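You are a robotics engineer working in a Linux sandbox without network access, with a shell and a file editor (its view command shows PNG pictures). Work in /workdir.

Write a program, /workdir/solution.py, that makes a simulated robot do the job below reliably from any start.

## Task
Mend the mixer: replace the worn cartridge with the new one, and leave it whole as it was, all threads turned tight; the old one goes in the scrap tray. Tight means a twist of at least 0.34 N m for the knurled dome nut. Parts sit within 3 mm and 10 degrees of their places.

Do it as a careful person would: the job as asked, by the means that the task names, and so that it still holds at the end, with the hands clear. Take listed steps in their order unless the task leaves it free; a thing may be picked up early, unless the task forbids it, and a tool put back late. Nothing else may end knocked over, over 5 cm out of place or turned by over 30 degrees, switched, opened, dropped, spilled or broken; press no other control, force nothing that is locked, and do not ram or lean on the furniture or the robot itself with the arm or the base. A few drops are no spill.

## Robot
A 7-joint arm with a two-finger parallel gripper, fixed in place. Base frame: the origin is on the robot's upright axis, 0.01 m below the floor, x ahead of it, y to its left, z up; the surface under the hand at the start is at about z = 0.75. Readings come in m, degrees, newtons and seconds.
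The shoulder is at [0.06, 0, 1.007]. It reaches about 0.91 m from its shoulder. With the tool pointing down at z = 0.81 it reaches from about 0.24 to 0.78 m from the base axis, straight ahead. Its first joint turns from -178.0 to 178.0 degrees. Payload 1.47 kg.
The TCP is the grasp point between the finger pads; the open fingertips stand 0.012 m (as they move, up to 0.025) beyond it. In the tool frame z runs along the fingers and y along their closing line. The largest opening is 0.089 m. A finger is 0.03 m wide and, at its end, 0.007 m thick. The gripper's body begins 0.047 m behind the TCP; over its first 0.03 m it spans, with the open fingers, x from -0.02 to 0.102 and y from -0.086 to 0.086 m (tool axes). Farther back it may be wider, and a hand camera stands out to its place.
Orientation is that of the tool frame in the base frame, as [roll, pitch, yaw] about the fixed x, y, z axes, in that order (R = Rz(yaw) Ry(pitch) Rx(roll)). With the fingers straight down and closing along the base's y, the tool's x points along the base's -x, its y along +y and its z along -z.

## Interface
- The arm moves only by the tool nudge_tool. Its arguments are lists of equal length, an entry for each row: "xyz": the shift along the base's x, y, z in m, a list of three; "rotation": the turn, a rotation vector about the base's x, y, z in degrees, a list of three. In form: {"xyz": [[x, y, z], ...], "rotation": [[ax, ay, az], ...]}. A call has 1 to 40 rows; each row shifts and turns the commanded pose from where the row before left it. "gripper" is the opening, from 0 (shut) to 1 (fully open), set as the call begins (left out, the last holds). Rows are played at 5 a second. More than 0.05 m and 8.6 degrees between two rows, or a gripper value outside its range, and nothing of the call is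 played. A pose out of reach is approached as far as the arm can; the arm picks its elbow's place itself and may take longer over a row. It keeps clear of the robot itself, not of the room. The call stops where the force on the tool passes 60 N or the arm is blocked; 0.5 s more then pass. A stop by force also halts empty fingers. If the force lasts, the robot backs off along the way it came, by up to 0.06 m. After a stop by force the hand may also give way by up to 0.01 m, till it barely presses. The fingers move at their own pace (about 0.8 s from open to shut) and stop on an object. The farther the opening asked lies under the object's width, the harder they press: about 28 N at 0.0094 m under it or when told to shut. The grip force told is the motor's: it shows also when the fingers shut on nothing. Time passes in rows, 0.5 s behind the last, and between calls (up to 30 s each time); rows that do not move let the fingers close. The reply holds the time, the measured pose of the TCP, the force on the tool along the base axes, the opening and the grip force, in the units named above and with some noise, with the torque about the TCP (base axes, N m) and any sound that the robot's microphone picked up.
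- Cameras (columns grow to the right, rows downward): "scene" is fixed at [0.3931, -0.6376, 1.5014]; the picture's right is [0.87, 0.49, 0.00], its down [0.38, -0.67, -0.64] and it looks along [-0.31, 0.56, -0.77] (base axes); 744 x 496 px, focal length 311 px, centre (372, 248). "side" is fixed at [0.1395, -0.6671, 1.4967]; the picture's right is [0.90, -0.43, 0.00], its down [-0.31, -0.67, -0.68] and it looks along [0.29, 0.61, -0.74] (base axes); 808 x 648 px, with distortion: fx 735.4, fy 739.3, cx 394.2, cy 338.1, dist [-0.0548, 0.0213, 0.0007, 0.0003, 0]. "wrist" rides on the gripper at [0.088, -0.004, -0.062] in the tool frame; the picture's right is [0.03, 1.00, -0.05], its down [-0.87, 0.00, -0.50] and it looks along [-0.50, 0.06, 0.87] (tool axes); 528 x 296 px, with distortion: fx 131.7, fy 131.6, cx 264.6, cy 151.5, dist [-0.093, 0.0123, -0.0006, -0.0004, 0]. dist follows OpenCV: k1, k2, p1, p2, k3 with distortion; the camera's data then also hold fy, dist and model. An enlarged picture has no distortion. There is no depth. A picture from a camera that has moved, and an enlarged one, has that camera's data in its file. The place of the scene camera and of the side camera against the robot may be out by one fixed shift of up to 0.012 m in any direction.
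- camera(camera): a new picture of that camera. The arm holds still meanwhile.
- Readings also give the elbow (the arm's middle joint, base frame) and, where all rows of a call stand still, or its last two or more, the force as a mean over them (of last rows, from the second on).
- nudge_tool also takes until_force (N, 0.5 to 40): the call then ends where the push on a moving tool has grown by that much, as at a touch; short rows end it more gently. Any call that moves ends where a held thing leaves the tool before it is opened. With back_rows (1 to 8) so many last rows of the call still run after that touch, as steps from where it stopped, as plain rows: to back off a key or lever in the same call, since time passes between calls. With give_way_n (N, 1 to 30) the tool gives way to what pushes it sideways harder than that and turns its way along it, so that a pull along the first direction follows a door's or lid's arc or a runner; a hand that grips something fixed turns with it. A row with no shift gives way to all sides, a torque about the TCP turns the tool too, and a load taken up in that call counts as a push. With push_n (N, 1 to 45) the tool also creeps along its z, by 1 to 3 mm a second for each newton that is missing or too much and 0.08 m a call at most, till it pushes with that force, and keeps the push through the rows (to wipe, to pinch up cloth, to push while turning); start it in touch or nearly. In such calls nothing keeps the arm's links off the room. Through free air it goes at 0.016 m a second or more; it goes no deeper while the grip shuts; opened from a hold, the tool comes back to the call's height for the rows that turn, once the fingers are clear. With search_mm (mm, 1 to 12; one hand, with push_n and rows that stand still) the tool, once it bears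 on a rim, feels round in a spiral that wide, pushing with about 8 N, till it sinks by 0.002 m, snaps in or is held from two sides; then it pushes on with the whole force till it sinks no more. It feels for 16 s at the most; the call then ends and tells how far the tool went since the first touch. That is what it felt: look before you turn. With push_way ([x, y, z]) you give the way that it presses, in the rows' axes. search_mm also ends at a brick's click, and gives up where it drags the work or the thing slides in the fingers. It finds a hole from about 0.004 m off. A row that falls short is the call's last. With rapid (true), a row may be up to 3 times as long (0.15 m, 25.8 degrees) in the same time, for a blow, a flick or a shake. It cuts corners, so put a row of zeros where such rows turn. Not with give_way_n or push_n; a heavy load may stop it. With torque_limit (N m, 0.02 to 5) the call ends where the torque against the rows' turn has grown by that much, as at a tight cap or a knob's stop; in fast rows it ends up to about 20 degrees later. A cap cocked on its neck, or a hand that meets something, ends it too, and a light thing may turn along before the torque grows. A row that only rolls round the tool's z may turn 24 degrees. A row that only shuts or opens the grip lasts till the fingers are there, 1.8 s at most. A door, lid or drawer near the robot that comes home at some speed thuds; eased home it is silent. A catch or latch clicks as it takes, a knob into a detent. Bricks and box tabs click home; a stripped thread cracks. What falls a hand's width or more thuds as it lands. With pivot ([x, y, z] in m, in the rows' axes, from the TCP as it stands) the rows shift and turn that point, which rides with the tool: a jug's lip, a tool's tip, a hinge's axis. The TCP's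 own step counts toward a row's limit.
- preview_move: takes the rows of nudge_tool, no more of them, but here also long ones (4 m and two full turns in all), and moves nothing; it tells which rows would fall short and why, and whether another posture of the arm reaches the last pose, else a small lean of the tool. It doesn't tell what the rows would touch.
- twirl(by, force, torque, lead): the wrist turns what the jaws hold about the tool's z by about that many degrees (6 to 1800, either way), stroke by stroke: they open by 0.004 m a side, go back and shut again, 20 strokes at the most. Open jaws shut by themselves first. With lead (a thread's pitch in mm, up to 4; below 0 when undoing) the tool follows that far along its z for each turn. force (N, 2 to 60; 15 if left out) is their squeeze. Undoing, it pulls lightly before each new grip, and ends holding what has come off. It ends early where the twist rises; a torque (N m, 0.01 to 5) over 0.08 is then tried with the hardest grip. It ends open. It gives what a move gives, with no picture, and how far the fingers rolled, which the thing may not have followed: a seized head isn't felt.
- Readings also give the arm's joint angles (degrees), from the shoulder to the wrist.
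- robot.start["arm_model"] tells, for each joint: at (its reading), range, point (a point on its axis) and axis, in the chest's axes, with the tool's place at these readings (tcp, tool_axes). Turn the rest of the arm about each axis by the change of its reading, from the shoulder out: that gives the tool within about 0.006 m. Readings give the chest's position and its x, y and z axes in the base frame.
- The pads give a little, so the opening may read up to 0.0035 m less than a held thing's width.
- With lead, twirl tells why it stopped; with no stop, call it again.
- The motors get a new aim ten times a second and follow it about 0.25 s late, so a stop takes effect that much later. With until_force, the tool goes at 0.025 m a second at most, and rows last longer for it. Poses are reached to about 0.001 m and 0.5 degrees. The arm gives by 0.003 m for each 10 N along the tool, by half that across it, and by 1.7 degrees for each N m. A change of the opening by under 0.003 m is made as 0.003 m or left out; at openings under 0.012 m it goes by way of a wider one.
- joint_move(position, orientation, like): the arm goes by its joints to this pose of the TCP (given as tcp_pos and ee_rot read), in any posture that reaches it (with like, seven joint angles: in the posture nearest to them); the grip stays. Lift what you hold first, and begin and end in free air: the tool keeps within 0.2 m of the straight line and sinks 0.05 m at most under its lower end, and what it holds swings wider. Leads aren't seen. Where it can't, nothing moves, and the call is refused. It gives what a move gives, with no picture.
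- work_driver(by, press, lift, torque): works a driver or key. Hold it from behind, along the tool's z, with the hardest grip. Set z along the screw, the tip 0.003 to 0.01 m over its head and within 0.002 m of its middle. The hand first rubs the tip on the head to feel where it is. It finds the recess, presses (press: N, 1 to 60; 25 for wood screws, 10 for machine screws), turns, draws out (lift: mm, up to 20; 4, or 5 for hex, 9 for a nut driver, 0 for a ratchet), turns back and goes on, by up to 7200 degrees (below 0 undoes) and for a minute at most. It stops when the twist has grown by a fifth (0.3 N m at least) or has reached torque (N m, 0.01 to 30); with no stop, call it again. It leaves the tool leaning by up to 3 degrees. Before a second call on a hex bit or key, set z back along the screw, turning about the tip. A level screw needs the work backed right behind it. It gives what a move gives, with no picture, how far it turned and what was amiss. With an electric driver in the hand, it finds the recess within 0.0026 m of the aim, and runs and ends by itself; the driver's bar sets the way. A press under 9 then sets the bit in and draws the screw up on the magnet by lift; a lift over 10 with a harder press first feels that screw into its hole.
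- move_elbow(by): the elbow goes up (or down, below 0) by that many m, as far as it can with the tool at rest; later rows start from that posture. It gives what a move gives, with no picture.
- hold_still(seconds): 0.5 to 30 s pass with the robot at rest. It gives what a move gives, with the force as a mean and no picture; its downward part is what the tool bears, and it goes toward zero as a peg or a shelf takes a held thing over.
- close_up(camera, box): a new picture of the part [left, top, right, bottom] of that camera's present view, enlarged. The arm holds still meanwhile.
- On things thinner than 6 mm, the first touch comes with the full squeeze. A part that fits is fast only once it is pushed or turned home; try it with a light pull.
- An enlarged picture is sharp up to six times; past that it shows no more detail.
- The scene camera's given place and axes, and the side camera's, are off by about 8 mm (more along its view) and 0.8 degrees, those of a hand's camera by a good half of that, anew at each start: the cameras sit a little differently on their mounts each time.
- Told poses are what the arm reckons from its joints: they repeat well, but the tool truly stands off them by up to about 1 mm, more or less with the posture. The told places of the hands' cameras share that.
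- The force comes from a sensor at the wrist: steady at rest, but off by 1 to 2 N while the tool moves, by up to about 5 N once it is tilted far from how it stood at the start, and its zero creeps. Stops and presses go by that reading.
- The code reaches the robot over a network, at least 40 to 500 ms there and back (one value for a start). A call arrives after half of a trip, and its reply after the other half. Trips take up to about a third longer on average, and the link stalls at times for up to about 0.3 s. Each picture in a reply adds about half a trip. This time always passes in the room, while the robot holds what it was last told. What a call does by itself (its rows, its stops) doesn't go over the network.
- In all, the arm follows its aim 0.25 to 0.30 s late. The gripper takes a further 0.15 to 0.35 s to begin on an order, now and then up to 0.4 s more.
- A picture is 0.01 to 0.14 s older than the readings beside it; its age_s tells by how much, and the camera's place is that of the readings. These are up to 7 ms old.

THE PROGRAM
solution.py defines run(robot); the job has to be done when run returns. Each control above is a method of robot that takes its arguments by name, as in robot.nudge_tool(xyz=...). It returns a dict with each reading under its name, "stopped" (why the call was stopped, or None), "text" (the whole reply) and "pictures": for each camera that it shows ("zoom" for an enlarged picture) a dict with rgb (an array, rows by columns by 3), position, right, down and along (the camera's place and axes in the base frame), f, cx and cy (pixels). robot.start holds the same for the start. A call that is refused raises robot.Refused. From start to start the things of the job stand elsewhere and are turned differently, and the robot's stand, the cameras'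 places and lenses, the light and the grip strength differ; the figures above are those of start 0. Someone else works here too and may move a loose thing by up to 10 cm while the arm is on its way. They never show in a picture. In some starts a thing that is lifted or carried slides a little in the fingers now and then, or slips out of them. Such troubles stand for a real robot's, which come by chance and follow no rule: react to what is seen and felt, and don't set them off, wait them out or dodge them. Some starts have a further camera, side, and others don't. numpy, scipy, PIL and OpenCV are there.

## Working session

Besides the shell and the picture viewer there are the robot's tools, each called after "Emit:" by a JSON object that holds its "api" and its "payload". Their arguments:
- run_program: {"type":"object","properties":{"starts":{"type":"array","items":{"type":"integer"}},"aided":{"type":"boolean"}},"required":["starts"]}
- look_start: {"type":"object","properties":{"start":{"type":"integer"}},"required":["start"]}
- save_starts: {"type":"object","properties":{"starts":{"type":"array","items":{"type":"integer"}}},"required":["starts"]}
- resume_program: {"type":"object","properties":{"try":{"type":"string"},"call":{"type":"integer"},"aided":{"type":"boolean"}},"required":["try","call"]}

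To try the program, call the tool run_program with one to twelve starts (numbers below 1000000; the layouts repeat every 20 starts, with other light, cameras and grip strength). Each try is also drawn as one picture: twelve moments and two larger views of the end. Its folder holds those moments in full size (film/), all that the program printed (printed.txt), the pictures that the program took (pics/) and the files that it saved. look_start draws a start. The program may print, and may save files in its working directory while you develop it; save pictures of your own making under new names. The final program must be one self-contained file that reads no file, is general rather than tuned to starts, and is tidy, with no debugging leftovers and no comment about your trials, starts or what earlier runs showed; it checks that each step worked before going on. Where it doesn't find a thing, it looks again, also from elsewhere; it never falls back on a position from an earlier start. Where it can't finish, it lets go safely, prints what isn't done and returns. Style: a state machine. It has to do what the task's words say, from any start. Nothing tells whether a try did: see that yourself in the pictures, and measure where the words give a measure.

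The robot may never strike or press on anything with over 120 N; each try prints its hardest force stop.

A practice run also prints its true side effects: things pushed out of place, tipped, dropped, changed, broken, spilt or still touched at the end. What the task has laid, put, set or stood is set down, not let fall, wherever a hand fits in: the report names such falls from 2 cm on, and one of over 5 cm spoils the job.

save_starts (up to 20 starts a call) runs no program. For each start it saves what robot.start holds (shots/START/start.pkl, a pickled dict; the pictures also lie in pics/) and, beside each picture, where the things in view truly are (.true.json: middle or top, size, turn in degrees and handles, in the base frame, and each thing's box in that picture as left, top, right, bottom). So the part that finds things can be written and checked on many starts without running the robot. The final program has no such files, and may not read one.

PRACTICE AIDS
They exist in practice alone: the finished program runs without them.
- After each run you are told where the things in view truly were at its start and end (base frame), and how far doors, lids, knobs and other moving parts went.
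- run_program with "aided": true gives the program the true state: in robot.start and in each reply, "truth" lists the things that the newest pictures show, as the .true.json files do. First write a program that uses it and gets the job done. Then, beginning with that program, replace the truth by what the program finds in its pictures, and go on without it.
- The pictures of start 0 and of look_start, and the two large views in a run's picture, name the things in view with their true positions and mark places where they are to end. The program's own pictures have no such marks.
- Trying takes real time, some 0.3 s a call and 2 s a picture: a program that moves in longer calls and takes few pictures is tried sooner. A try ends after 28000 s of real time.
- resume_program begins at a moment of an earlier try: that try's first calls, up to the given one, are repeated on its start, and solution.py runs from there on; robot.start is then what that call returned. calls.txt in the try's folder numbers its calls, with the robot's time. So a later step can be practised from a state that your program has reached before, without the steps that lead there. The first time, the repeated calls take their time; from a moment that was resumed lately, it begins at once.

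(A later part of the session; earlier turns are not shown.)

```bash
cd /workdir && cat src/7_repair.py; cat dev/spy.py dev/proxy.py
```

```text
class Repair:
    """The state machine: each state is one step of the job, and checks that it worked."""

    def __init__(self, robot):
        self.robot = robot
        self.arm = Arm(robot)
        self.camera = Camera(robot, self.arm)
        self.dots = self.bench = None
        self.push = 28.0
        # state: (its step, the state that follows it, the state that follows a setback)
        self.states = {
            "find the mixer": (self.find_mixer, "measure the mixer", "find the mixer"),
            "measure the mixer": (self.measure_mixer, "survey the table", "find the mixer"),
            "survey the table": (self.survey_table, "pull the lever off", "find the mixer"),
            "pull the lever off": (self.pull_lever, "lay the lever aside", "check the lever"),
            "lay the lever aside": (self.lay_aside, "check the lever", "check the lever"),
            "check the lever": (self.check_lever, "unscrew the nut", "pull the lever off"),
            "unscrew the nut": (self.unscrew_nut, "lay the nut aside", "check the nut"),
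            "lay the nut aside": (self.lay_aside, "check the nut", "check the nut"),
            "check the nut": (self.check_nut, "pull the worn cartridge", "unscrew the nut"),
            "pull the worn cartridge": (self.pull_worn, "scrap the worn cartridge", "pull the worn cartridge"),
            "scrap the worn cartridge": (self.scrap_worn, "put the new cartridge in", "pull the worn cartridge"),
            "put the new cartridge in": (self.insert_new, "start the nut", "put the new cartridge in"),
            "start the nut": (self.start_nut, "screw the nut down", "start the nut"),
            "screw the nut down": (self.screw_nut, "tighten the nut", "take the nut off again"),
            "take the nut off again": (self.free_nut, "start the nut", "start the nut"),
            "tighten the nut": (self.tighten_nut, "put the lever on", "screw the nut down"),
            "put the lever on": (self.fit_lever, "inspect the mixer", "put the lever on"),
            "inspect the mixer": (self.inspect, "done", "inspect the mixer"),
        }

    def run(self, state="find the mixer"):
        setbacks = Counter()
        while state != "done" and setbacks[state] < 5:
            step, then, otherwise = self.states[state]
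            try:
                step()
                state = then
            except (Setback, self.robot.Refused) as setback:
                print(f"Could not {state}: {setback}.")
                setbacks[state] += 1
                self.recover()
                state = otherwise
        while state != "done":
            print(f"Not done: {state}.")
            state = self.states[state][1]

    def recover(self):
        for _ in range(3):
            try:
                if self.bench:
                    self.bench.let_go()
                else:
                    self.arm.back_off(0.03)
                return
            except (Setback, self.robot.Refused) as setback:
                print(f"Could not free the hand: {setback}.")

    def find_mixer(self):
        """Looks over the table for the red and the blue dot on the lever's cap."""
        start = azimuth(self.arm.hand.p)
        self.arm.swing(Pose(polar(start, 0.4, 1.12), fingers_down(start)))
        self.arm.grip(FULL_GAP)
        places = [polar(angle, radius, TABLE_HEIGHT + CAP_TOP)
                  for radius, count in ((0.39, 7), (0.56, 9), (0.64, 10)) for angle in np.linspace(-55, 75, count)]
        for place in sorted(places, key=lambda place: apart(place, polar(start / 2 + 10, 0.47, 0))):
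            self.arm.move(Pose(at_height(place, 1.07), fingers_down(azimuth(place))))
            self.dots = find_dots(self.camera.close(place, 0.11), place, 0.14, 0.0008)
            if self.dots is not None:
                return
        raise Setback("the dots on its cap are nowhere to be seen")

    def measure_mixer(self):
        """Sights the dots from all round and touches the cap, which also tells how the camera truly sits."""
        views, pixels = [], []
        for angle, *offset in LOOKOUTS:
            cap = self.dots.mean(0)
            heading = azimuth(cap) + angle
            self.arm.move(Pose(cap + turn("z", heading) @ offset, fingers_down(heading)))
            views.append(self.camera.close(cap, 0.03))
            seen = find_dots(views[-1], cap, 0.03, 0.00025)
            require(seen is not None, "the dots went out of sight")
            pixels.append(views[-1].project(seen))
            self.dots, misfit = seen, 0.0
            if len(views) > 1:
                self.camera.fix, self.dots, misfit = triangulate(views, pixels, seen)
            require(misfit < 0.0008 and abs(self.dots[0, 2] - TABLE_HEIGHT - CAP_TOP) < 0.05, "the sightings disagree")
        self.arm.grip(0.0)
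        cap = self.dots.mean(0) + tip_length(0) * UP
        require(self.arm.feel(Pose(cap - 0.015 * UP, self.arm.spot.R)), "its cap is not where it was seen")
        rise = (self.arm.hand.p[2] - cap[2]) * UP
        require(abs(rise[2]) < 0.009, "its cap is not where it was seen")
        self.camera.fix[:3] += rise @ views[-1].eye.R
        self.dots += rise
        self.arm.back_off(0.04)
        self.arm.grip(FULL_GAP)

    def survey_table(self):
        red, blue = self.dots
        scale = apart(red, blue) / DOT_SPACING
        R = turn("z", bearing(red - blue) - 90)
        mixer = Pose((red + blue) / 2 - R @ [0.002, 0.0, CAP_TOP] * scale, R)
        views = []
        self.arm.move(Pose(at_height(self.arm.spot.p, 1.05), self.arm.spot.R))
        for heading in azimuth(mixer.p) + np.array([-35, -8, 20, 48]):
            radius = np.clip(apart(mixer.p, SHOULDER) - 0.1, 0.39, 0.48)
            self.arm.move(Pose(polar(heading, radius, 1.07), fingers_down(heading, 28)))
            views.append(self.camera.wide())
        self.bench = bench = Bench(self.arm, self.camera, mixer, scale, Table(views, mixer.p))
        bench.find(bench.new)
        bench.spares = bench.new.pose.p

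    def grip_on_mixer(self, part, rise=0.0):
        bench = self.bench
        bench.find_mixer()
        bench.approach(bench.mixer, bench.home(part).shifted(rise * UP) @ part.grasp(0), part.width)

    def pull_off(self, part, height):
        bench = self.bench
        if part in bench.fitted:
            self.grip_on_mixer(part)
            self.arm.clasp(part.width)
            bench.detach(part)
            require(bench.pull(part, height), "it sits too tight")
        else:
            bench.pick_up(part)

    def pull_lever(self):
        self.pull_off(self.bench.lever, 0.02)

    def pull_worn(self):
        self.pull_off(self.bench.worn, 0.026)

    def lay_aside(self):
        self.bench.park()

    def check_off(self, part):
        bench = self.bench
        if part not in bench.fitted:
            bench.find(part)
            if np.linalg.norm(part.pose.p - bench.home(part).p) < 0.006:
                bench.attach(part)
        require(part not in bench.fitted and not bench.on_mixer(part), "it is still on the mixer")

    def check_lever(self):
        self.check_off(self.bench.lever)

    def check_nut(self):
        self.check_off(self.bench.nut)

    def regrip_nut(self, wrist):
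        """Opens the fingers, turns the wrist to an angle and grips the knurl again."""
        arm, nut = self.arm, self.bench.nut
        arm.grip(nut.width + 0.012)
        arm.roll(wrist - arm.wrist)
        hand = nut.pose @ nut.grasp(0)
        arm.move(Pose(hand.p, fingers_down(arm.spot.heading)), 0.005)
        arm.clasp(nut.width)

    def stroke(self, angle, push, rate, limit):
        """Turns the gripped nut while bearing down on it; False where the twist rose to the limit."""
        arm, nut = self.arm, self.bench.nut
        before = arm.hand.p[2]
        arm.press(push)
        free = arm.roll(angle, rate, THREAD_PITCH * angle / 360, torque_limit=limit)
        arm.press(0.0)
        nut.pose = nut.pose.shifted(np.clip(arm.hand.p[2] - before, -THREAD_PITCH, THREAD_PITCH) * UP)
        return free

    def unscrew_nut(self):
        arm, bench, nut = self.arm, self.bench, self.bench.nut
        if nut not in bench.fitted:
            bench.pick_up(nut)
            return
        self.grip_on_mixer(nut)
        bench.detach(nut)
        self.regrip_nut(-WRIST_RANGE)
        if not self.stroke(40, 15.0, 3.0, 0.2):
            self.wrench(1)
        for _ in range(9):
            self.regrip_nut(-WRIST_RANGE)
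            self.stroke(2 * WRIST_RANGE, 0.0, 15.0, 0.3)
            if bench.pull(nut, 0.008, patience=0):
                return
        raise Setback("it does not come off")

    def free_nut(self):
        self.bench.attach(self.bench.nut)
        self.unscrew_nut()
        self.bench.park()

    def scrap_worn(self):
        bench = self.bench
        R = turn("z", -self.arm.spot.heading) @ self.arm.spot.R
        bench.find_tray()
        bench.lay([bench.tray + 0.004 * UP], [0.0], R)
        bench.find(bench.worn)
        bench.find_tray()
        require(apart(bench.worn.middle, bench.tray) < 0.035, "it is not in the tray")

    def insert_new(self):
        bench = self.bench
        bench.fetch(bench.new)
        bench.fit(bench.new, 0.017)
        self.arm.grip(0.035)
        bench.push_home(STEM_TOP)
        bench.attach(bench.new)

    def start_nut(self):
        arm, bench = self.arm, self.bench
        bench.fetch(bench.nut)
        bench.fit(bench.nut, 0.0065)
        arm.roll(WRIST_RANGE - arm.wrist, 15.0)
        self.stroke(-2 * WRIST_RANGE, 6.0, 7.0, 0.12)
        bench.nut.pose = Pose(at_height(bench.mixer.pose.p, bench.nut.pose.p[2]), np.eye(3))

    def screw_nut(self):
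        bench = self.bench
        if not self.arm.holding:
            self.grip_on_mixer(bench.nut)
            bench.detach(bench.nut)
        for _ in range(9):
            self.regrip_nut(WRIST_RANGE)
            free = self.stroke(-2 * WRIST_RANGE, 10.0, 7.0, 0.12)
            if not free and bench.nut.pose.p[2] < bench.home(bench.nut).p[2] + 0.002:
                self.arm.grip(bench.nut.width + 0.02)
                bench.attach(bench.nut)
                return
        raise Setback("it does not run down its thread")

    def wrench(self, sense):
        """Turns the nut hard, the fingertips on the knurl's ledge holding the mixer down; gives the twist reached."""
        arm, bench = self.arm, self.bench
        ledge = bench.mixer.pose.p + (KNURL_TOP * bench.scale + 0.0015 + tip_length(0.94 * bench.nut.width)) * UP
        arm.grip(bench.nut.width + 0.012)
        arm.move(Pose(ledge, fingers_down(azimuth(ledge) - 12 * sense)), 0.005)
        arm.clasp(bench.nut.width)
        arm.press(self.push)
        reached = 0.0
        for _ in range(10):
            arm.roll(3 * sense, 1.6)
            twists = []
            for _ in range(8):
                arm.rest()
                twists.append(-sense * arm.load[5])
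            reached = max(reached, np.mean(twists))
            if reached > 1.35 * TIGHT or arm.hand.p[2] < ledge[2] - 0.012:
                break
            arm.lean(self.push)
        arm.roll(-1.0 * sense)
        arm.press(0.0)
        arm.grip(bench.nut.width + 0.02)
        return reached

    def tighten_nut(self):
        self.grip_on_mixer(self.bench.nut, 0.02)
        reached = self.wrench(-1)
        self.push = min(self.push + 8, 44)
        require(reached > TIGHT, f"the twist reached only {reached:.2f} N m")

    def fit_lever(self):
        arm, bench = self.arm, self.bench
        bench.fetch(bench.lever)
        arm.sounds.clear()
        bench.fit(bench.lever, 0.007)
        arm.press(12.0)
        arm.press(0.0)
        arm.grip(bench.lever.width + 0.022)
        bench.push_home(CAP_TOP, lambda: any("snap" in sound for sound in arm.sounds))
        bench.attach(bench.lever)

    def inspect(self):
        self.arm.back_off(0.03)
        self.arm.grip(FULL_GAP)
        self.bench.find_mixer()
        self.arm.move(self.arm.spot.shifted(0.1 * UP))
        print("The mixer is mended, and the worn cartridge lies in the scrap tray.")


def run(robot):
    Repair(robot).run()

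# ---- development only: trace of the calls against the truth
_TR=[]; _STACK=[]; _G={}
_NAMES={'lever':'mixer lever','nut':'knurled dome nut','mixer':'mixer body'}
def _say(t): _TR.append(f"{_G['robot'].n:4d} {'  '*len(_STACK)}{t}")
def _err(th,pose=None):
    r=_G['robot']; t=r.T.get(_NAMES.get(th.name,th.name)); pose=pose or th.pose
    if pose is None: return ''
    out=f"{th.name} m{pose.match:.2f} at {np.round(pose.p*1000,1)} h{pose.heading:.1f} tilt{math.degrees(math.acos(np.clip(pose.R[2,2],-1,1))):.0f}"
    if t:
        c=pose.place(np.array({'lever':[-32.5,0,18],'nut':[0,0,16],'mixer':[-32.5,0,46.5]}.get(th.name,[-1,0,34]))*th.shape.mm)
        out+=f" ERR {np.round((c-t['centre'])*1000,1)} yaw{wrap(pose.heading-t['yaw']-90):.0f} truetilt{t['tilt']}"
    return out
def _wrap(cls,name,after=None,quiet=False):
    f=getattr(cls,name)
    def g(self,*a,**k):
        r=_G['robot']
        if not quiet: _say(name+' '+' '.join(x.name if isinstance(x,Thing) else f'{x:.4g}' for x in a if isinstance(x,(Thing,int,float))))
        _STACK.append(name); r.tag=name
        try:
            out=f(self,*a,**k)
            if after: _say(('' if not quiet else name+' ')+'= '+after(self,out,*a))
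            return out
        except Setback as e:
            if not getattr(e,'said',0): e.said=1; _say(f'!! {name}: {e} gap {_G["arm"].gap} F {_G["arm"].load.round(1)}')
            raise
        finally:
            _STACK.pop(); r.tag=_STACK[-1] if _STACK else ''
    setattr(cls,name,g)
def _st(a): return f"p{np.round(a.hand.p*1000,1)} w{wrap(a.hand.heading-azimuth(a.hand.p)):.0f} lean{math.degrees(math.acos(min(1,-a.hand.R[2,2]))):.1f} F{a.load[:3].round(1)} T{a.load[3:].round(2)} gap{a.gap*1000:.1f}"
for _n in 'find_mixer survey_table pull_lever pull_worn lay_aside check_off unscrew_nut free_nut scrap_worn insert_new start_nut screw_nut tighten_nut fit_lever inspect recover'.split():
    if hasattr(Repair,_n): _wrap(Repair,_n)
_wrap(Repair,'measure_mixer',lambda s,o:f"fix {np.round(s.camera.fix*1000,1)} s {apart(*s.dots)/.008:.3f}")
_wrap(Repair,'stroke',lambda s,o,*a:f"{a[0]:.0f} {o} nut z {(s.bench.nut.pose.p[2]-s.bench.home(s.bench.nut).p[2])*1000:.1f} {_st(s.arm)}",True)
_wrap(Repair,'wrench',lambda s,o,*a:f"{o}")
_wrap(Bench,'find_mixer',lambda s,o,*a:_err(s.mixer),True)
_wrap(Bench,'find_tray',lambda s,o,*a:f"{s.tray.round(3)} {_G['robot'].T.get('fct scrap',{}).get('top')}",True)
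_wrap(Bench,'find'); _wrap(Bench,'examine',lambda s,o,p,*a:f"{o} first {best_of(a[0]).match:.2f} "+(_err(p) if o else f"{np.round(a[1],3)} m{_G['last'].match:.2f}"),True)
_wrap(Bench,'approach',lambda s,o,t,*a:f"{t.name} m{_G['last'].match:.2f} d{np.round((_G['last'].p-t.pose.p)*1000,1)} {_st(s.arm)}",True)
_wrap(Bench,'pull',lambda s,o,*a:f"{o} {_st(s.arm)}",True)
_wrap(Bench,'lay',lambda s,o,*a:_st(s.arm)); _wrap(Bench,'fit',lambda s,o,p,*a:f"over seat {(p.pose.p[2]-s.home(p).p[2])*1000:.1f} {_st(s.arm)}")
_wrap(Bench,'check_hold',lambda s,o:f"slide {(s.held.p[2]-s.carried.grasp(0).p[2])*1000:.1f} "+_err(s.carried,_G['last']),True)
_wrap(Bench,'push_home',lambda s,o,top,*a:f"over {(s.arm.hand.p[2]-s.table.z-top*s.scale-.0244)*1000:.1f} {s.arm.sounds}")
_wrap(Arm,'press',lambda s,o,f:f"{f} {o} {_st(s)}",True); _wrap(Arm,'feel',lambda s,o,*a:f"{o} {_st(s)}",True)
_refine=Shape.refine
def _ref(self,*a): _G['last']=_refine(self,*a); return _G['last']
Shape.refine=_ref
_init=Repair.__init__
def _ini(self,robot):
    _G['robot']=robot; _G['job']=self; _init(self,robot); _G['arm']=a=self.arm
    def extra():
        b=self.bench; d=dict(aim_p=a.aim.p,aim_R=a.aim.R,p=a.hand.p,R=a.hand.R,gap=a.gap,fix=self.camera.fix.copy(),stack=list(_STACK))
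        if b: d.update(s=b.scale,stage=len(b.fitted),mixer=(b.mixer.pose.p,b.mixer.pose.R),carried=b.carried and (b.carried.name,b.held.p,b.held.R))
        return d
    robot.extra=extra
Repair.__init__=_ini
_run0=run
def run(robot):
    np.set_printoptions(suppress=True,linewidth=200)
    try: _run0(robot)
    finally:
        open('trace.txt','w').write('\n'.join(_TR)+'\n'); print('calls',robot.n,'wall',round(robot.log[-1]['wall']))


import pickle as _pk, time as _time
class _Proxy:
    def __init__(s,r):
        s._r=r; s.start=r.start; s.Refused=r.Refused; s.n=0; s.log=[]; s.tag=''; s.T={}; s.extra=None; s.t0=_time.time()
        s._keep('start',{},r.start)
    def _keep(s,name,k,r):
        for t in r.get('truth') or []: s.T[t['name']]=t
        e={a:b for a,b in r.items() if a!='pictures'}; e.update(n=s.n,call=name,args=k,tag=s.tag,wall=_time.time()-s.t0,pictures={})
        if s.extra: e['extra']=s.extra()
        for c,p in r['pictures'].items():
            q=dict(p); q['rgb']=cv2.imencode('.png',np.ascontiguousarray(p['rgb']))[1]; e['pictures'][c]=q
        s.log.append(e)
    def __getattr__(s,name):
        f=getattr(s._r,name)
        def g(**k):
            s.n+=1
            try: r=f(**k)
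            except s.Refused as e:
                print(s.n,name,'REFUSED',e); raise
            s._keep(name,k,r); return r
        return g
    def save(s): _pk.dump(s.log,open('log.pkl','wb'))
_run=run
def run(robot):
    p=_Proxy(robot)
    try: _run(p)
    finally: p.save()
```

```bash
cd /workdir && cat src/3_view.py src/4_shape.py src/5_table.py
```

```text
class View:
    """A picture of the hand's camera, the place that it was taken from and the things that screen it."""

    def __init__(self, picture, fix, hand, gap, screens=()):
        self.picture, self.hand, self.gap, self.screens = picture, hand, gap, screens
        self.edge_maps = {}
        self.rgb = picture["rgb"].astype(np.float32)
        self.size = np.array(self.rgb.shape[1::-1])
        self.f = picture["f"]
        self.mount(fix)

    def mount(self, fix):
        """Corrects the told place by a shift and a turn in the camera's own axes."""
        told = np.column_stack([self.picture[key] for key in ("right", "down", "along")])
        self.eye = Pose(np.array(self.picture["position"]), told) @ Pose(fix[:3], twist(np.degrees(fix[3:])))

    def project(self, points):
        q = self.eye.own(points)
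        q = q[..., :2] / np.maximum(q[..., 2:], 1e-3)
        if self.picture.get("dist") is not None:
            r2 = np.minimum((q ** 2).sum(-1, keepdims=True), 4.0)
            q = q * (1 + r2 * (self.picture["dist"][0] + r2 * self.picture["dist"][1]))
        return self.f * q + [self.picture["cx"], self.picture["cy"]]

    def shows(self, points):
        """Which points lie in the picture and are not behind the hand or a screen."""
        pixels = self.project(points)
        inside = ((pixels > 2) & (pixels < self.size - 3)).all(-1)
        rays = self.eye.p + unit(points - self.eye.p)[..., None, :] * np.linspace(0.06, 0.15, 24)[:, None]
        x, y, z = np.moveaxis(self.hand.own(rays), -1, 0)
        out, back = np.abs(y) - self.gap / 2, tip_length(self.gap) + 0.001 - z
        hand = (np.abs(x) < 0.017) & ((back > 0) & (out > -0.001) & (out < 0.01 + 0.4 * back) | (z < -0.025))
        nearer = np.linspace(0.06, 0.15, 24) < np.linalg.norm(points - self.eye.p, axis=-1, keepdims=True)
        for shape, pose in self.screens:
            inside &= ~shape.hides(pose.own(self.eye.p), pose.own(points))
        return inside & ~(hand & nearer).any(-1)

    def edges(self, blur):
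        """For each pixel a complex number: how much of an edge it is, at twice the angle of its normal."""
        if not self.edge_maps:
            smooth = cv2.GaussianBlur(np.log(self.rgb + 25.0), (0, 0), 0.8)
            slope = cv2.Sobel(smooth, -1, 1, 0) + 1j * cv2.Sobel(smooth, -1, 0, 1)
            slope = 3 * slope - 2 * slope.mean(-1, keepdims=True)
            energy = (np.abs(slope) ** 2).sum(-1)
            floor = 5 * np.median(energy) + 1e-4
            self.edge_maps[0] = (slope ** 2).sum(-1) / (ndimage.maximum_filter(energy, 5) + floor)
        if blur not in self.edge_maps:
            self.edge_maps[blur] = ndimage.gaussian_filter(self.edge_maps[0], blur)
        return self.edge_maps[blur]

    def colours(self, places, cell):
        """The colour seen at each place of a grid."""
        smooth = cv2.GaussianBlur(self.rgb, (0, 0), 0.4 * cell * self.f / abs(self.eye.p[2] - places[0, 0, 2]))
        return cv2.remap(smooth, self.project(places).astype(np.float32), None, cv2.INTER_LINEAR,
                         borderValue=(np.nan,) * 3)


class Camera:
    """The hand's camera."""

    def __init__(self, robot, arm):
        self.robot, self.arm = robot, arm
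        self.fix = np.zeros(6)
        self.whole = self.wide()

    def wide(self):
        return View(self.robot.camera(camera="wrist")["pictures"]["wrist"], self.fix, self.arm.hand, self.arm.gap)

    def close(self, point, radius, screens=()):
        around = point + radius * np.vstack([np.eye(3), -np.eye(3)])
        pixels = self.whole.project(self.whole.hand.place(self.arm.hand.own(around)))
        low = np.clip(pixels.min(0), 0, self.whole.size - 30)
        high = np.clip(pixels.max(0), low + 30, self.whole.size)
        reply = self.robot.close_up(camera="wrist", box=[int(v) for v in (*low, *high)])
        return View(reply["pictures"]["zoom"], self.fix, self.arm.hand, self.arm.gap, screens)


def redness(colours):
    return np.log((colours[..., 0] + 12.0) / (colours[..., 1] + 12.0))


def blueness(colours):
    return np.log((colours[..., 2] + 12.0) / (colours[..., :2].mean(-1) + 12.0))


def find_dots(view, middle, half, cell):
    """The red and the blue dot of the lever's cap as seen on the level plane through a point, or None."""
    places = middle + square(half, cell)
    colours = view.colours(places, cell)
    tints, spots = (redness(colours), blueness(colours)), []
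    for tint in tints:
        ring = [ndimage.shift(tint, DOT_SPACING * 0.55 / cell * towards(a)[:2], order=1, cval=np.nan)
                for a in range(0, 360, 45)]
        spots.append(np.nan_to_num(cv2.GaussianBlur(tint - np.max(ring, 0), (0, 0), 0.0006 / cell)))
    peaks = [map(tuple, np.argwhere((spot == ndimage.maximum_filter(spot, round(0.006 / cell))) & (spot > 0.22)))
             for spot in spots]
    pairs = [(red, blue) for red, blue in itertools.product(*peaks)
             if 0.7 < apart(places[red], places[blue]) / DOT_SPACING < 1.45]
    if not pairs:
        return None
    dots = []
    for peak, tint in zip(max(pairs, key=lambda pair: min(spots[0][pair[0]], spots[1][pair[1]])), tints):
        near = apart(places, places[peak]) < 0.5 * DOT_SPACING
        weight = np.clip((tint[near] - tint[peak]) / (tint[peak] - np.nanpercentile(tint[near], 30)) + 0.7, 0, 0.4)
        dots.append(np.average(places[near], 0, np.nan_to_num(weight)))
    return np.array(dots)


def triangulate(views, pixels, guess):
    """The camera's fix and the dots' places that make all their sightings agree, and the misfit left."""
    def misfit(x):
        errors, dots = [x[:3] / 0.005, x[3:6] / 0.008], x[6:].reshape(2, 3)
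        for view, seen in zip(views, pixels):
            view.mount(x[:6])
            errors.append((view.project(dots) - seen).ravel() / view.f * np.linalg.norm(view.eye.p - dots[0]) / 0.0002)
        return np.concatenate(errors)

    result = optimize.least_squares(misfit, np.r_[np.zeros(6), guess.ravel()], x_scale=0.001)
    return result.x[:6], result.x[6:].reshape(2, 3), 0.0002 * np.abs(result.fun[6:]).max()


def along(a, b, spacing):
    count = max(1, round(np.linalg.norm(b - a) / spacing))
    return a + (b - a) * ((np.arange(count) + 0.5) / count)[:, None]


class Turned:
    """A solid of revolution, from its section as (radius, height) corners in mm, anticlockwise."""

    def __init__(self, section, lift=0.0):
        self.section = np.array(section, float) + [0.0, lift]
        halves = [np.int32(np.round(4 * (self.section * [side, 1] + [40, 5]))) for side in (1, -1)]
        self.mask = cv2.erode(cv2.fillPoly(np.zeros((700, 320), np.uint8), halves, 1), np.ones((5, 5)))

    def contains(self, q):
        cells = 4 * np.stack([q[..., 2] + 5, np.hypot(q[..., 0], q[..., 1]) + 40])
        return ndimage.map_coordinates(self.mask, cells, order=0) > 0

    def edges(self):
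        """Bits of edge: a point, its direction and the normals of the two faces that meet there."""
        corners = np.insert(self.section, 1, 0.0, axis=1)
        ends = np.roll(corners, -1, axis=0)
        normals = unit(np.cross([0.0, 1.0, 0.0], ends - corners))
        for i, (corner, end) in enumerate(zip(corners, ends)):
            for angle in np.linspace(0, 360, round(2.5 * corner[0]), endpoint=False):
                yield np.array([corner, [0, 1, 0], normals[i - 1], normals[i]]) @ turn("z", angle)
            facets = [normals[i] @ turn("z", side) for side in (-5, 5)]
            for point, angle in itertools.product(along(corner, end, 2.5), range(0, 360, 10)):
                yield np.array([point, unit(end - corner), *facets]) @ turn("z", angle)


class Block:
    """A convex solid round some boxes, each given by its x, y and z values in mm."""

    def __init__(self, *boxes, lift=0.0, spacing=2.5):
        self.hull = ConvexHull([corner + lift * UP for box in boxes for corner in itertools.product(*box)])
        self.faces = np.unique(self.hull.equations.round(6), axis=0)
        self.spacing = spacing

    def contains(self, q):
        return (q @ self.faces[:, :3].T + self.faces[:, 3] < -0.5).all(-1)

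    def edges(self):
        hull = self.hull
        for i, others in enumerate(hull.neighbors):
            for j in others[others > i]:
                normals = hull.equations[[i, j], :3]
                if normals[0] @ normals[1] < 0.9999:
                    a, b = hull.points[np.intersect1d(hull.simplices[i], hull.simplices[j])]
                    for point in along(a, b, self.spacing):
                        yield np.array([point, unit(b - a), *normals])


def body_solids():
    return [Block(((-90.7, 44.7), (-85.5, 85.5), (0, 16.5)), spacing=6),
            Block(((-28.5, 28.5), (-77.7, 77.7), (16.5, 26.7)), spacing=6),
            Turned([(0, 26.7), (27, 26.7), (27, 84.3), (20.3, 84.3), (20.3, 92), (18.2, 92), (18.2, 67), (0, 67)])]


def cartridge_solids(lift=0.0):
    return [Turned([(0, 0), (17.5, 0), (17.5, 36.3), (12, 36.3), (12, 45), (0, 45)], lift),
            Block(((-4.5, 4.5), (-4.5, 4.5), (45, 67.2)), lift=lift, spacing=1.5)]


def nut_solids(lift=0.0):
    return [Turned([(21.5, 0), (26, 0), (26, 21), (25.2, 25.5), (23.4, 29), (21.5, 30.8), (18, 32), (12.5, 32),
                    (12.5, 22), (21.5, 22)], lift)]


def lever_solids(lift=0.0):
    return [Turned([(0, 0), (21, 0), (21, 21), (16, 28.3), (0, 28.3)], lift),
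            Block(([-14], (-12, 12), (18.1, 23.6)), ([-82], (-10, 10), (28.3, 33.8)),
                  ([-85], (-4.8, 4.8), (28.7, 34.2)), lift=lift)]


class Shape:
    """A thing made of solids. Its z runs up its axis, its x away from the spout, handle or rib."""

    def __init__(self, solids, scale):
        self.solids, self.mm = solids, 0.001 * scale
        bits = np.array([bit for solid in solids for bit in solid.edges()])
        self.points, self.directions, self.normals = bits[:, 0] * self.mm, bits[:, 1], bits[:, 2:]
        self.sharp = self.normals.prod(1).sum(1) < 0.87
        self.middle = (self.points.min(0) + self.points.max(0)) / 2
        self.radius = np.linalg.norm(self.points - self.middle, axis=1).max()

    def hides(self, eye, points):
        steps = np.geomspace(1.0, 160.0, 30)[:, None]
        rays = points[..., None, :] / self.mm + unit(eye - points)[..., None, :] * steps
        return np.any([solid.contains(rays) for solid in self.solids], (0, -1))

    def outline(self, eye):
        """Which bits of edge can be seen from a point in the thing's own axes."""
        sides = (self.normals * (eye - self.points)[:, None]).sum(-1) > 0
        shown = np.flatnonzero(sides.any(1) & (self.sharp | ~sides.all(1)))
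        return shown[~self.hides(eye, self.points[shown])]

    def resting(self, place, R):
        """Its pose with these axes, its middle over a place and its lowest point at that height."""
        return Pose(place - at_height(R @ self.middle, (self.points @ R[2]).min()), R)

    def agreement(self, view, pose, bits, blur, shifts=np.zeros(3)):
        """How well the picture's edges run along these bits of edge, for each shift.

        The bits are grouped by the way that they face, and a group with no support pulls the whole down.
        """
        points = pose.place(self.points[bits])
        pixels = view.project(points) @ [1, 1j]
        normals = 1j * (view.project(points + 0.001 * self.directions[bits] @ pose.R.T) @ [1, 1j] - pixels)
        outward = pixels - view.project(pose.place(self.middle)) @ [1, 1j]
        sides = np.angle(normals * np.sign((normals * outward.conj()).real))
        groups = np.abs(normals)[:, None] * np.cos(sides[:, None] - np.arange(8) * np.pi / 4).clip(0) ** 4
        cells = np.moveaxis(view.project(points + shifts[..., None, :])[..., ::-1], -1, 0)
        found = (ndimage.map_coordinates(view.edges(blur), cells, order=1) * np.exp(-2j * sides)).real
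        sizes = groups.sum(0) + 1.0
        support = (found @ groups / sizes).clip(0) + 0.05
        return np.exp(np.log(support) @ np.sqrt(sizes) / np.sqrt(sizes).sum()) - 0.05

    def scan(self, view, guesses, shifts, cell):
        """Each guess with the shift that makes it match best; the best first."""
        found, shifts = [], shifts.reshape(-1, 3)
        for guess in guesses:
            bits = self.outline(guess.own(view.eye.p))
            blur = math.ceil(0.35 * cell * view.f / np.linalg.norm(view.eye.p - guesses[0].p))
            match = self.agreement(view, guess, bits[np.linspace(0, len(bits) - 1, 140, dtype=int)], blur, shifts)
            found.append(Pose(guess.p + shifts[match.argmax()], guess.R, match.max()))
        return sorted(found, key=lambda pose: -pose.match)

    def refine(self, views, pose, freedom):
        """The nearby pose that matches best; each row of freedom is one step's shift (mm) and turn (degrees)."""
        def moved(x):
            R = twist(x @ freedom[:, 3:]) @ pose.R
            return Pose(pose.place(self.middle) + 0.001 * x @ freedom[:, :3] - R @ self.middle, R)

        def matches(trial):
            return [self.agreement(view, trial, bits, blur) for view, bits in zip(views, outlines)]

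        for blur in (3, 1, 0):
            outlines = [self.outline(pose.own(view.eye.p)) for view in views]
            outlines = [bits[view.shows(pose.place(self.points[bits]))] for view, bits in zip(views, outlines)]
            simplex = np.eye(len(freedom) + 1, len(freedom), -1) * 0.3 * (1 + blur)
            pose = moved(optimize.minimize(lambda x: -np.mean(matches(moved(x))), simplex[0], method="Nelder-Mead",
                                           options={"initial_simplex": simplex, "xatol": 0.03, "fatol": 1.0}).x)
        return Pose(pose.p, pose.R, min(matches(pose)))


class Table:
    """A plan of the table from wide views: where it is bare, where tall things stand, where a colour shows."""

    CELL = 0.003

    def __init__(self, views, middle):
        self.views, self.z = views, middle[2]
        self.places = middle + square(0.66, self.CELL)
        self.reach = apart(self.places, SHOULDER)
        near = (apart(self.places, middle) < 0.3) & (self.reach > apart(middle, SHOULDER) - 0.1)
        covered = np.ones_like(near)
        for plan in self._plans(0.0):
            plan = np.log(plan + 90.0)
            plan -= np.nanmedian(plan[near], 0)
            hue = plan - plan.mean(-1, keepdims=True)
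            slope = np.linalg.norm(np.gradient(plan + 2 * hue, axis=(0, 1)), axis=(0, -1))
            patches, _ = ndimage.label(self._depth((np.linalg.norm(hue, axis=-1) < 0.1) & (slope < 0.085)) > 0.015)
            wide = (patches > 0) & (np.bincount(patches.ravel(), near.ravel())[patches] * self.CELL ** 2 > 0.008)
            covered &= self._depth(~wide) > 0.018
        self.room = self._depth(~self._bulk(covered, 0.01))
        tall = self._bulk(covered, 0.08) & (self.reach > 0.5) & (apart(self.places, middle) > 0.1)
        tops = self.places + np.minimum(1.6 * self._depth(tall), 0.27)[..., None] * UP
        self.obstacles = tops[::3, ::3][tall[::3, ::3]]

    def _plans(self, height):
        places = self.places + height * UP
        return [np.where(view.shows(places)[..., None], view.colours(places, self.CELL), np.nan) for view in self.views]

    def _depth(self, mask):
        return ndimage.distance_transform_edt(mask) * self.CELL

    def _bulk(self, mask, radius):
        """The parts of a mask that a disc of this radius fits into."""
        return self._depth(self._depth(mask) < radius) <= radius

    def patches(self, tint, size, height):
        """The three places within reach where two views agree best on a patch of this tint and size."""
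        shown = [np.nan_to_num(tint(plan)).clip(0) for plan in self._plans(height)]
        inner, outer = (ndimage.gaussian_filter(shown, np.array([0, k, k]) * size / self.CELL) for k in (0.3, 0.8))
        clear = np.sort(inner - outer, 0)[-2] * (self.reach > 0.27) * (self.reach < 0.78)
        peaks = clear == ndimage.maximum_filter(clear, 50)
        return list(self.places[peaks][np.argsort(-clear[peaks])[:3]])
```

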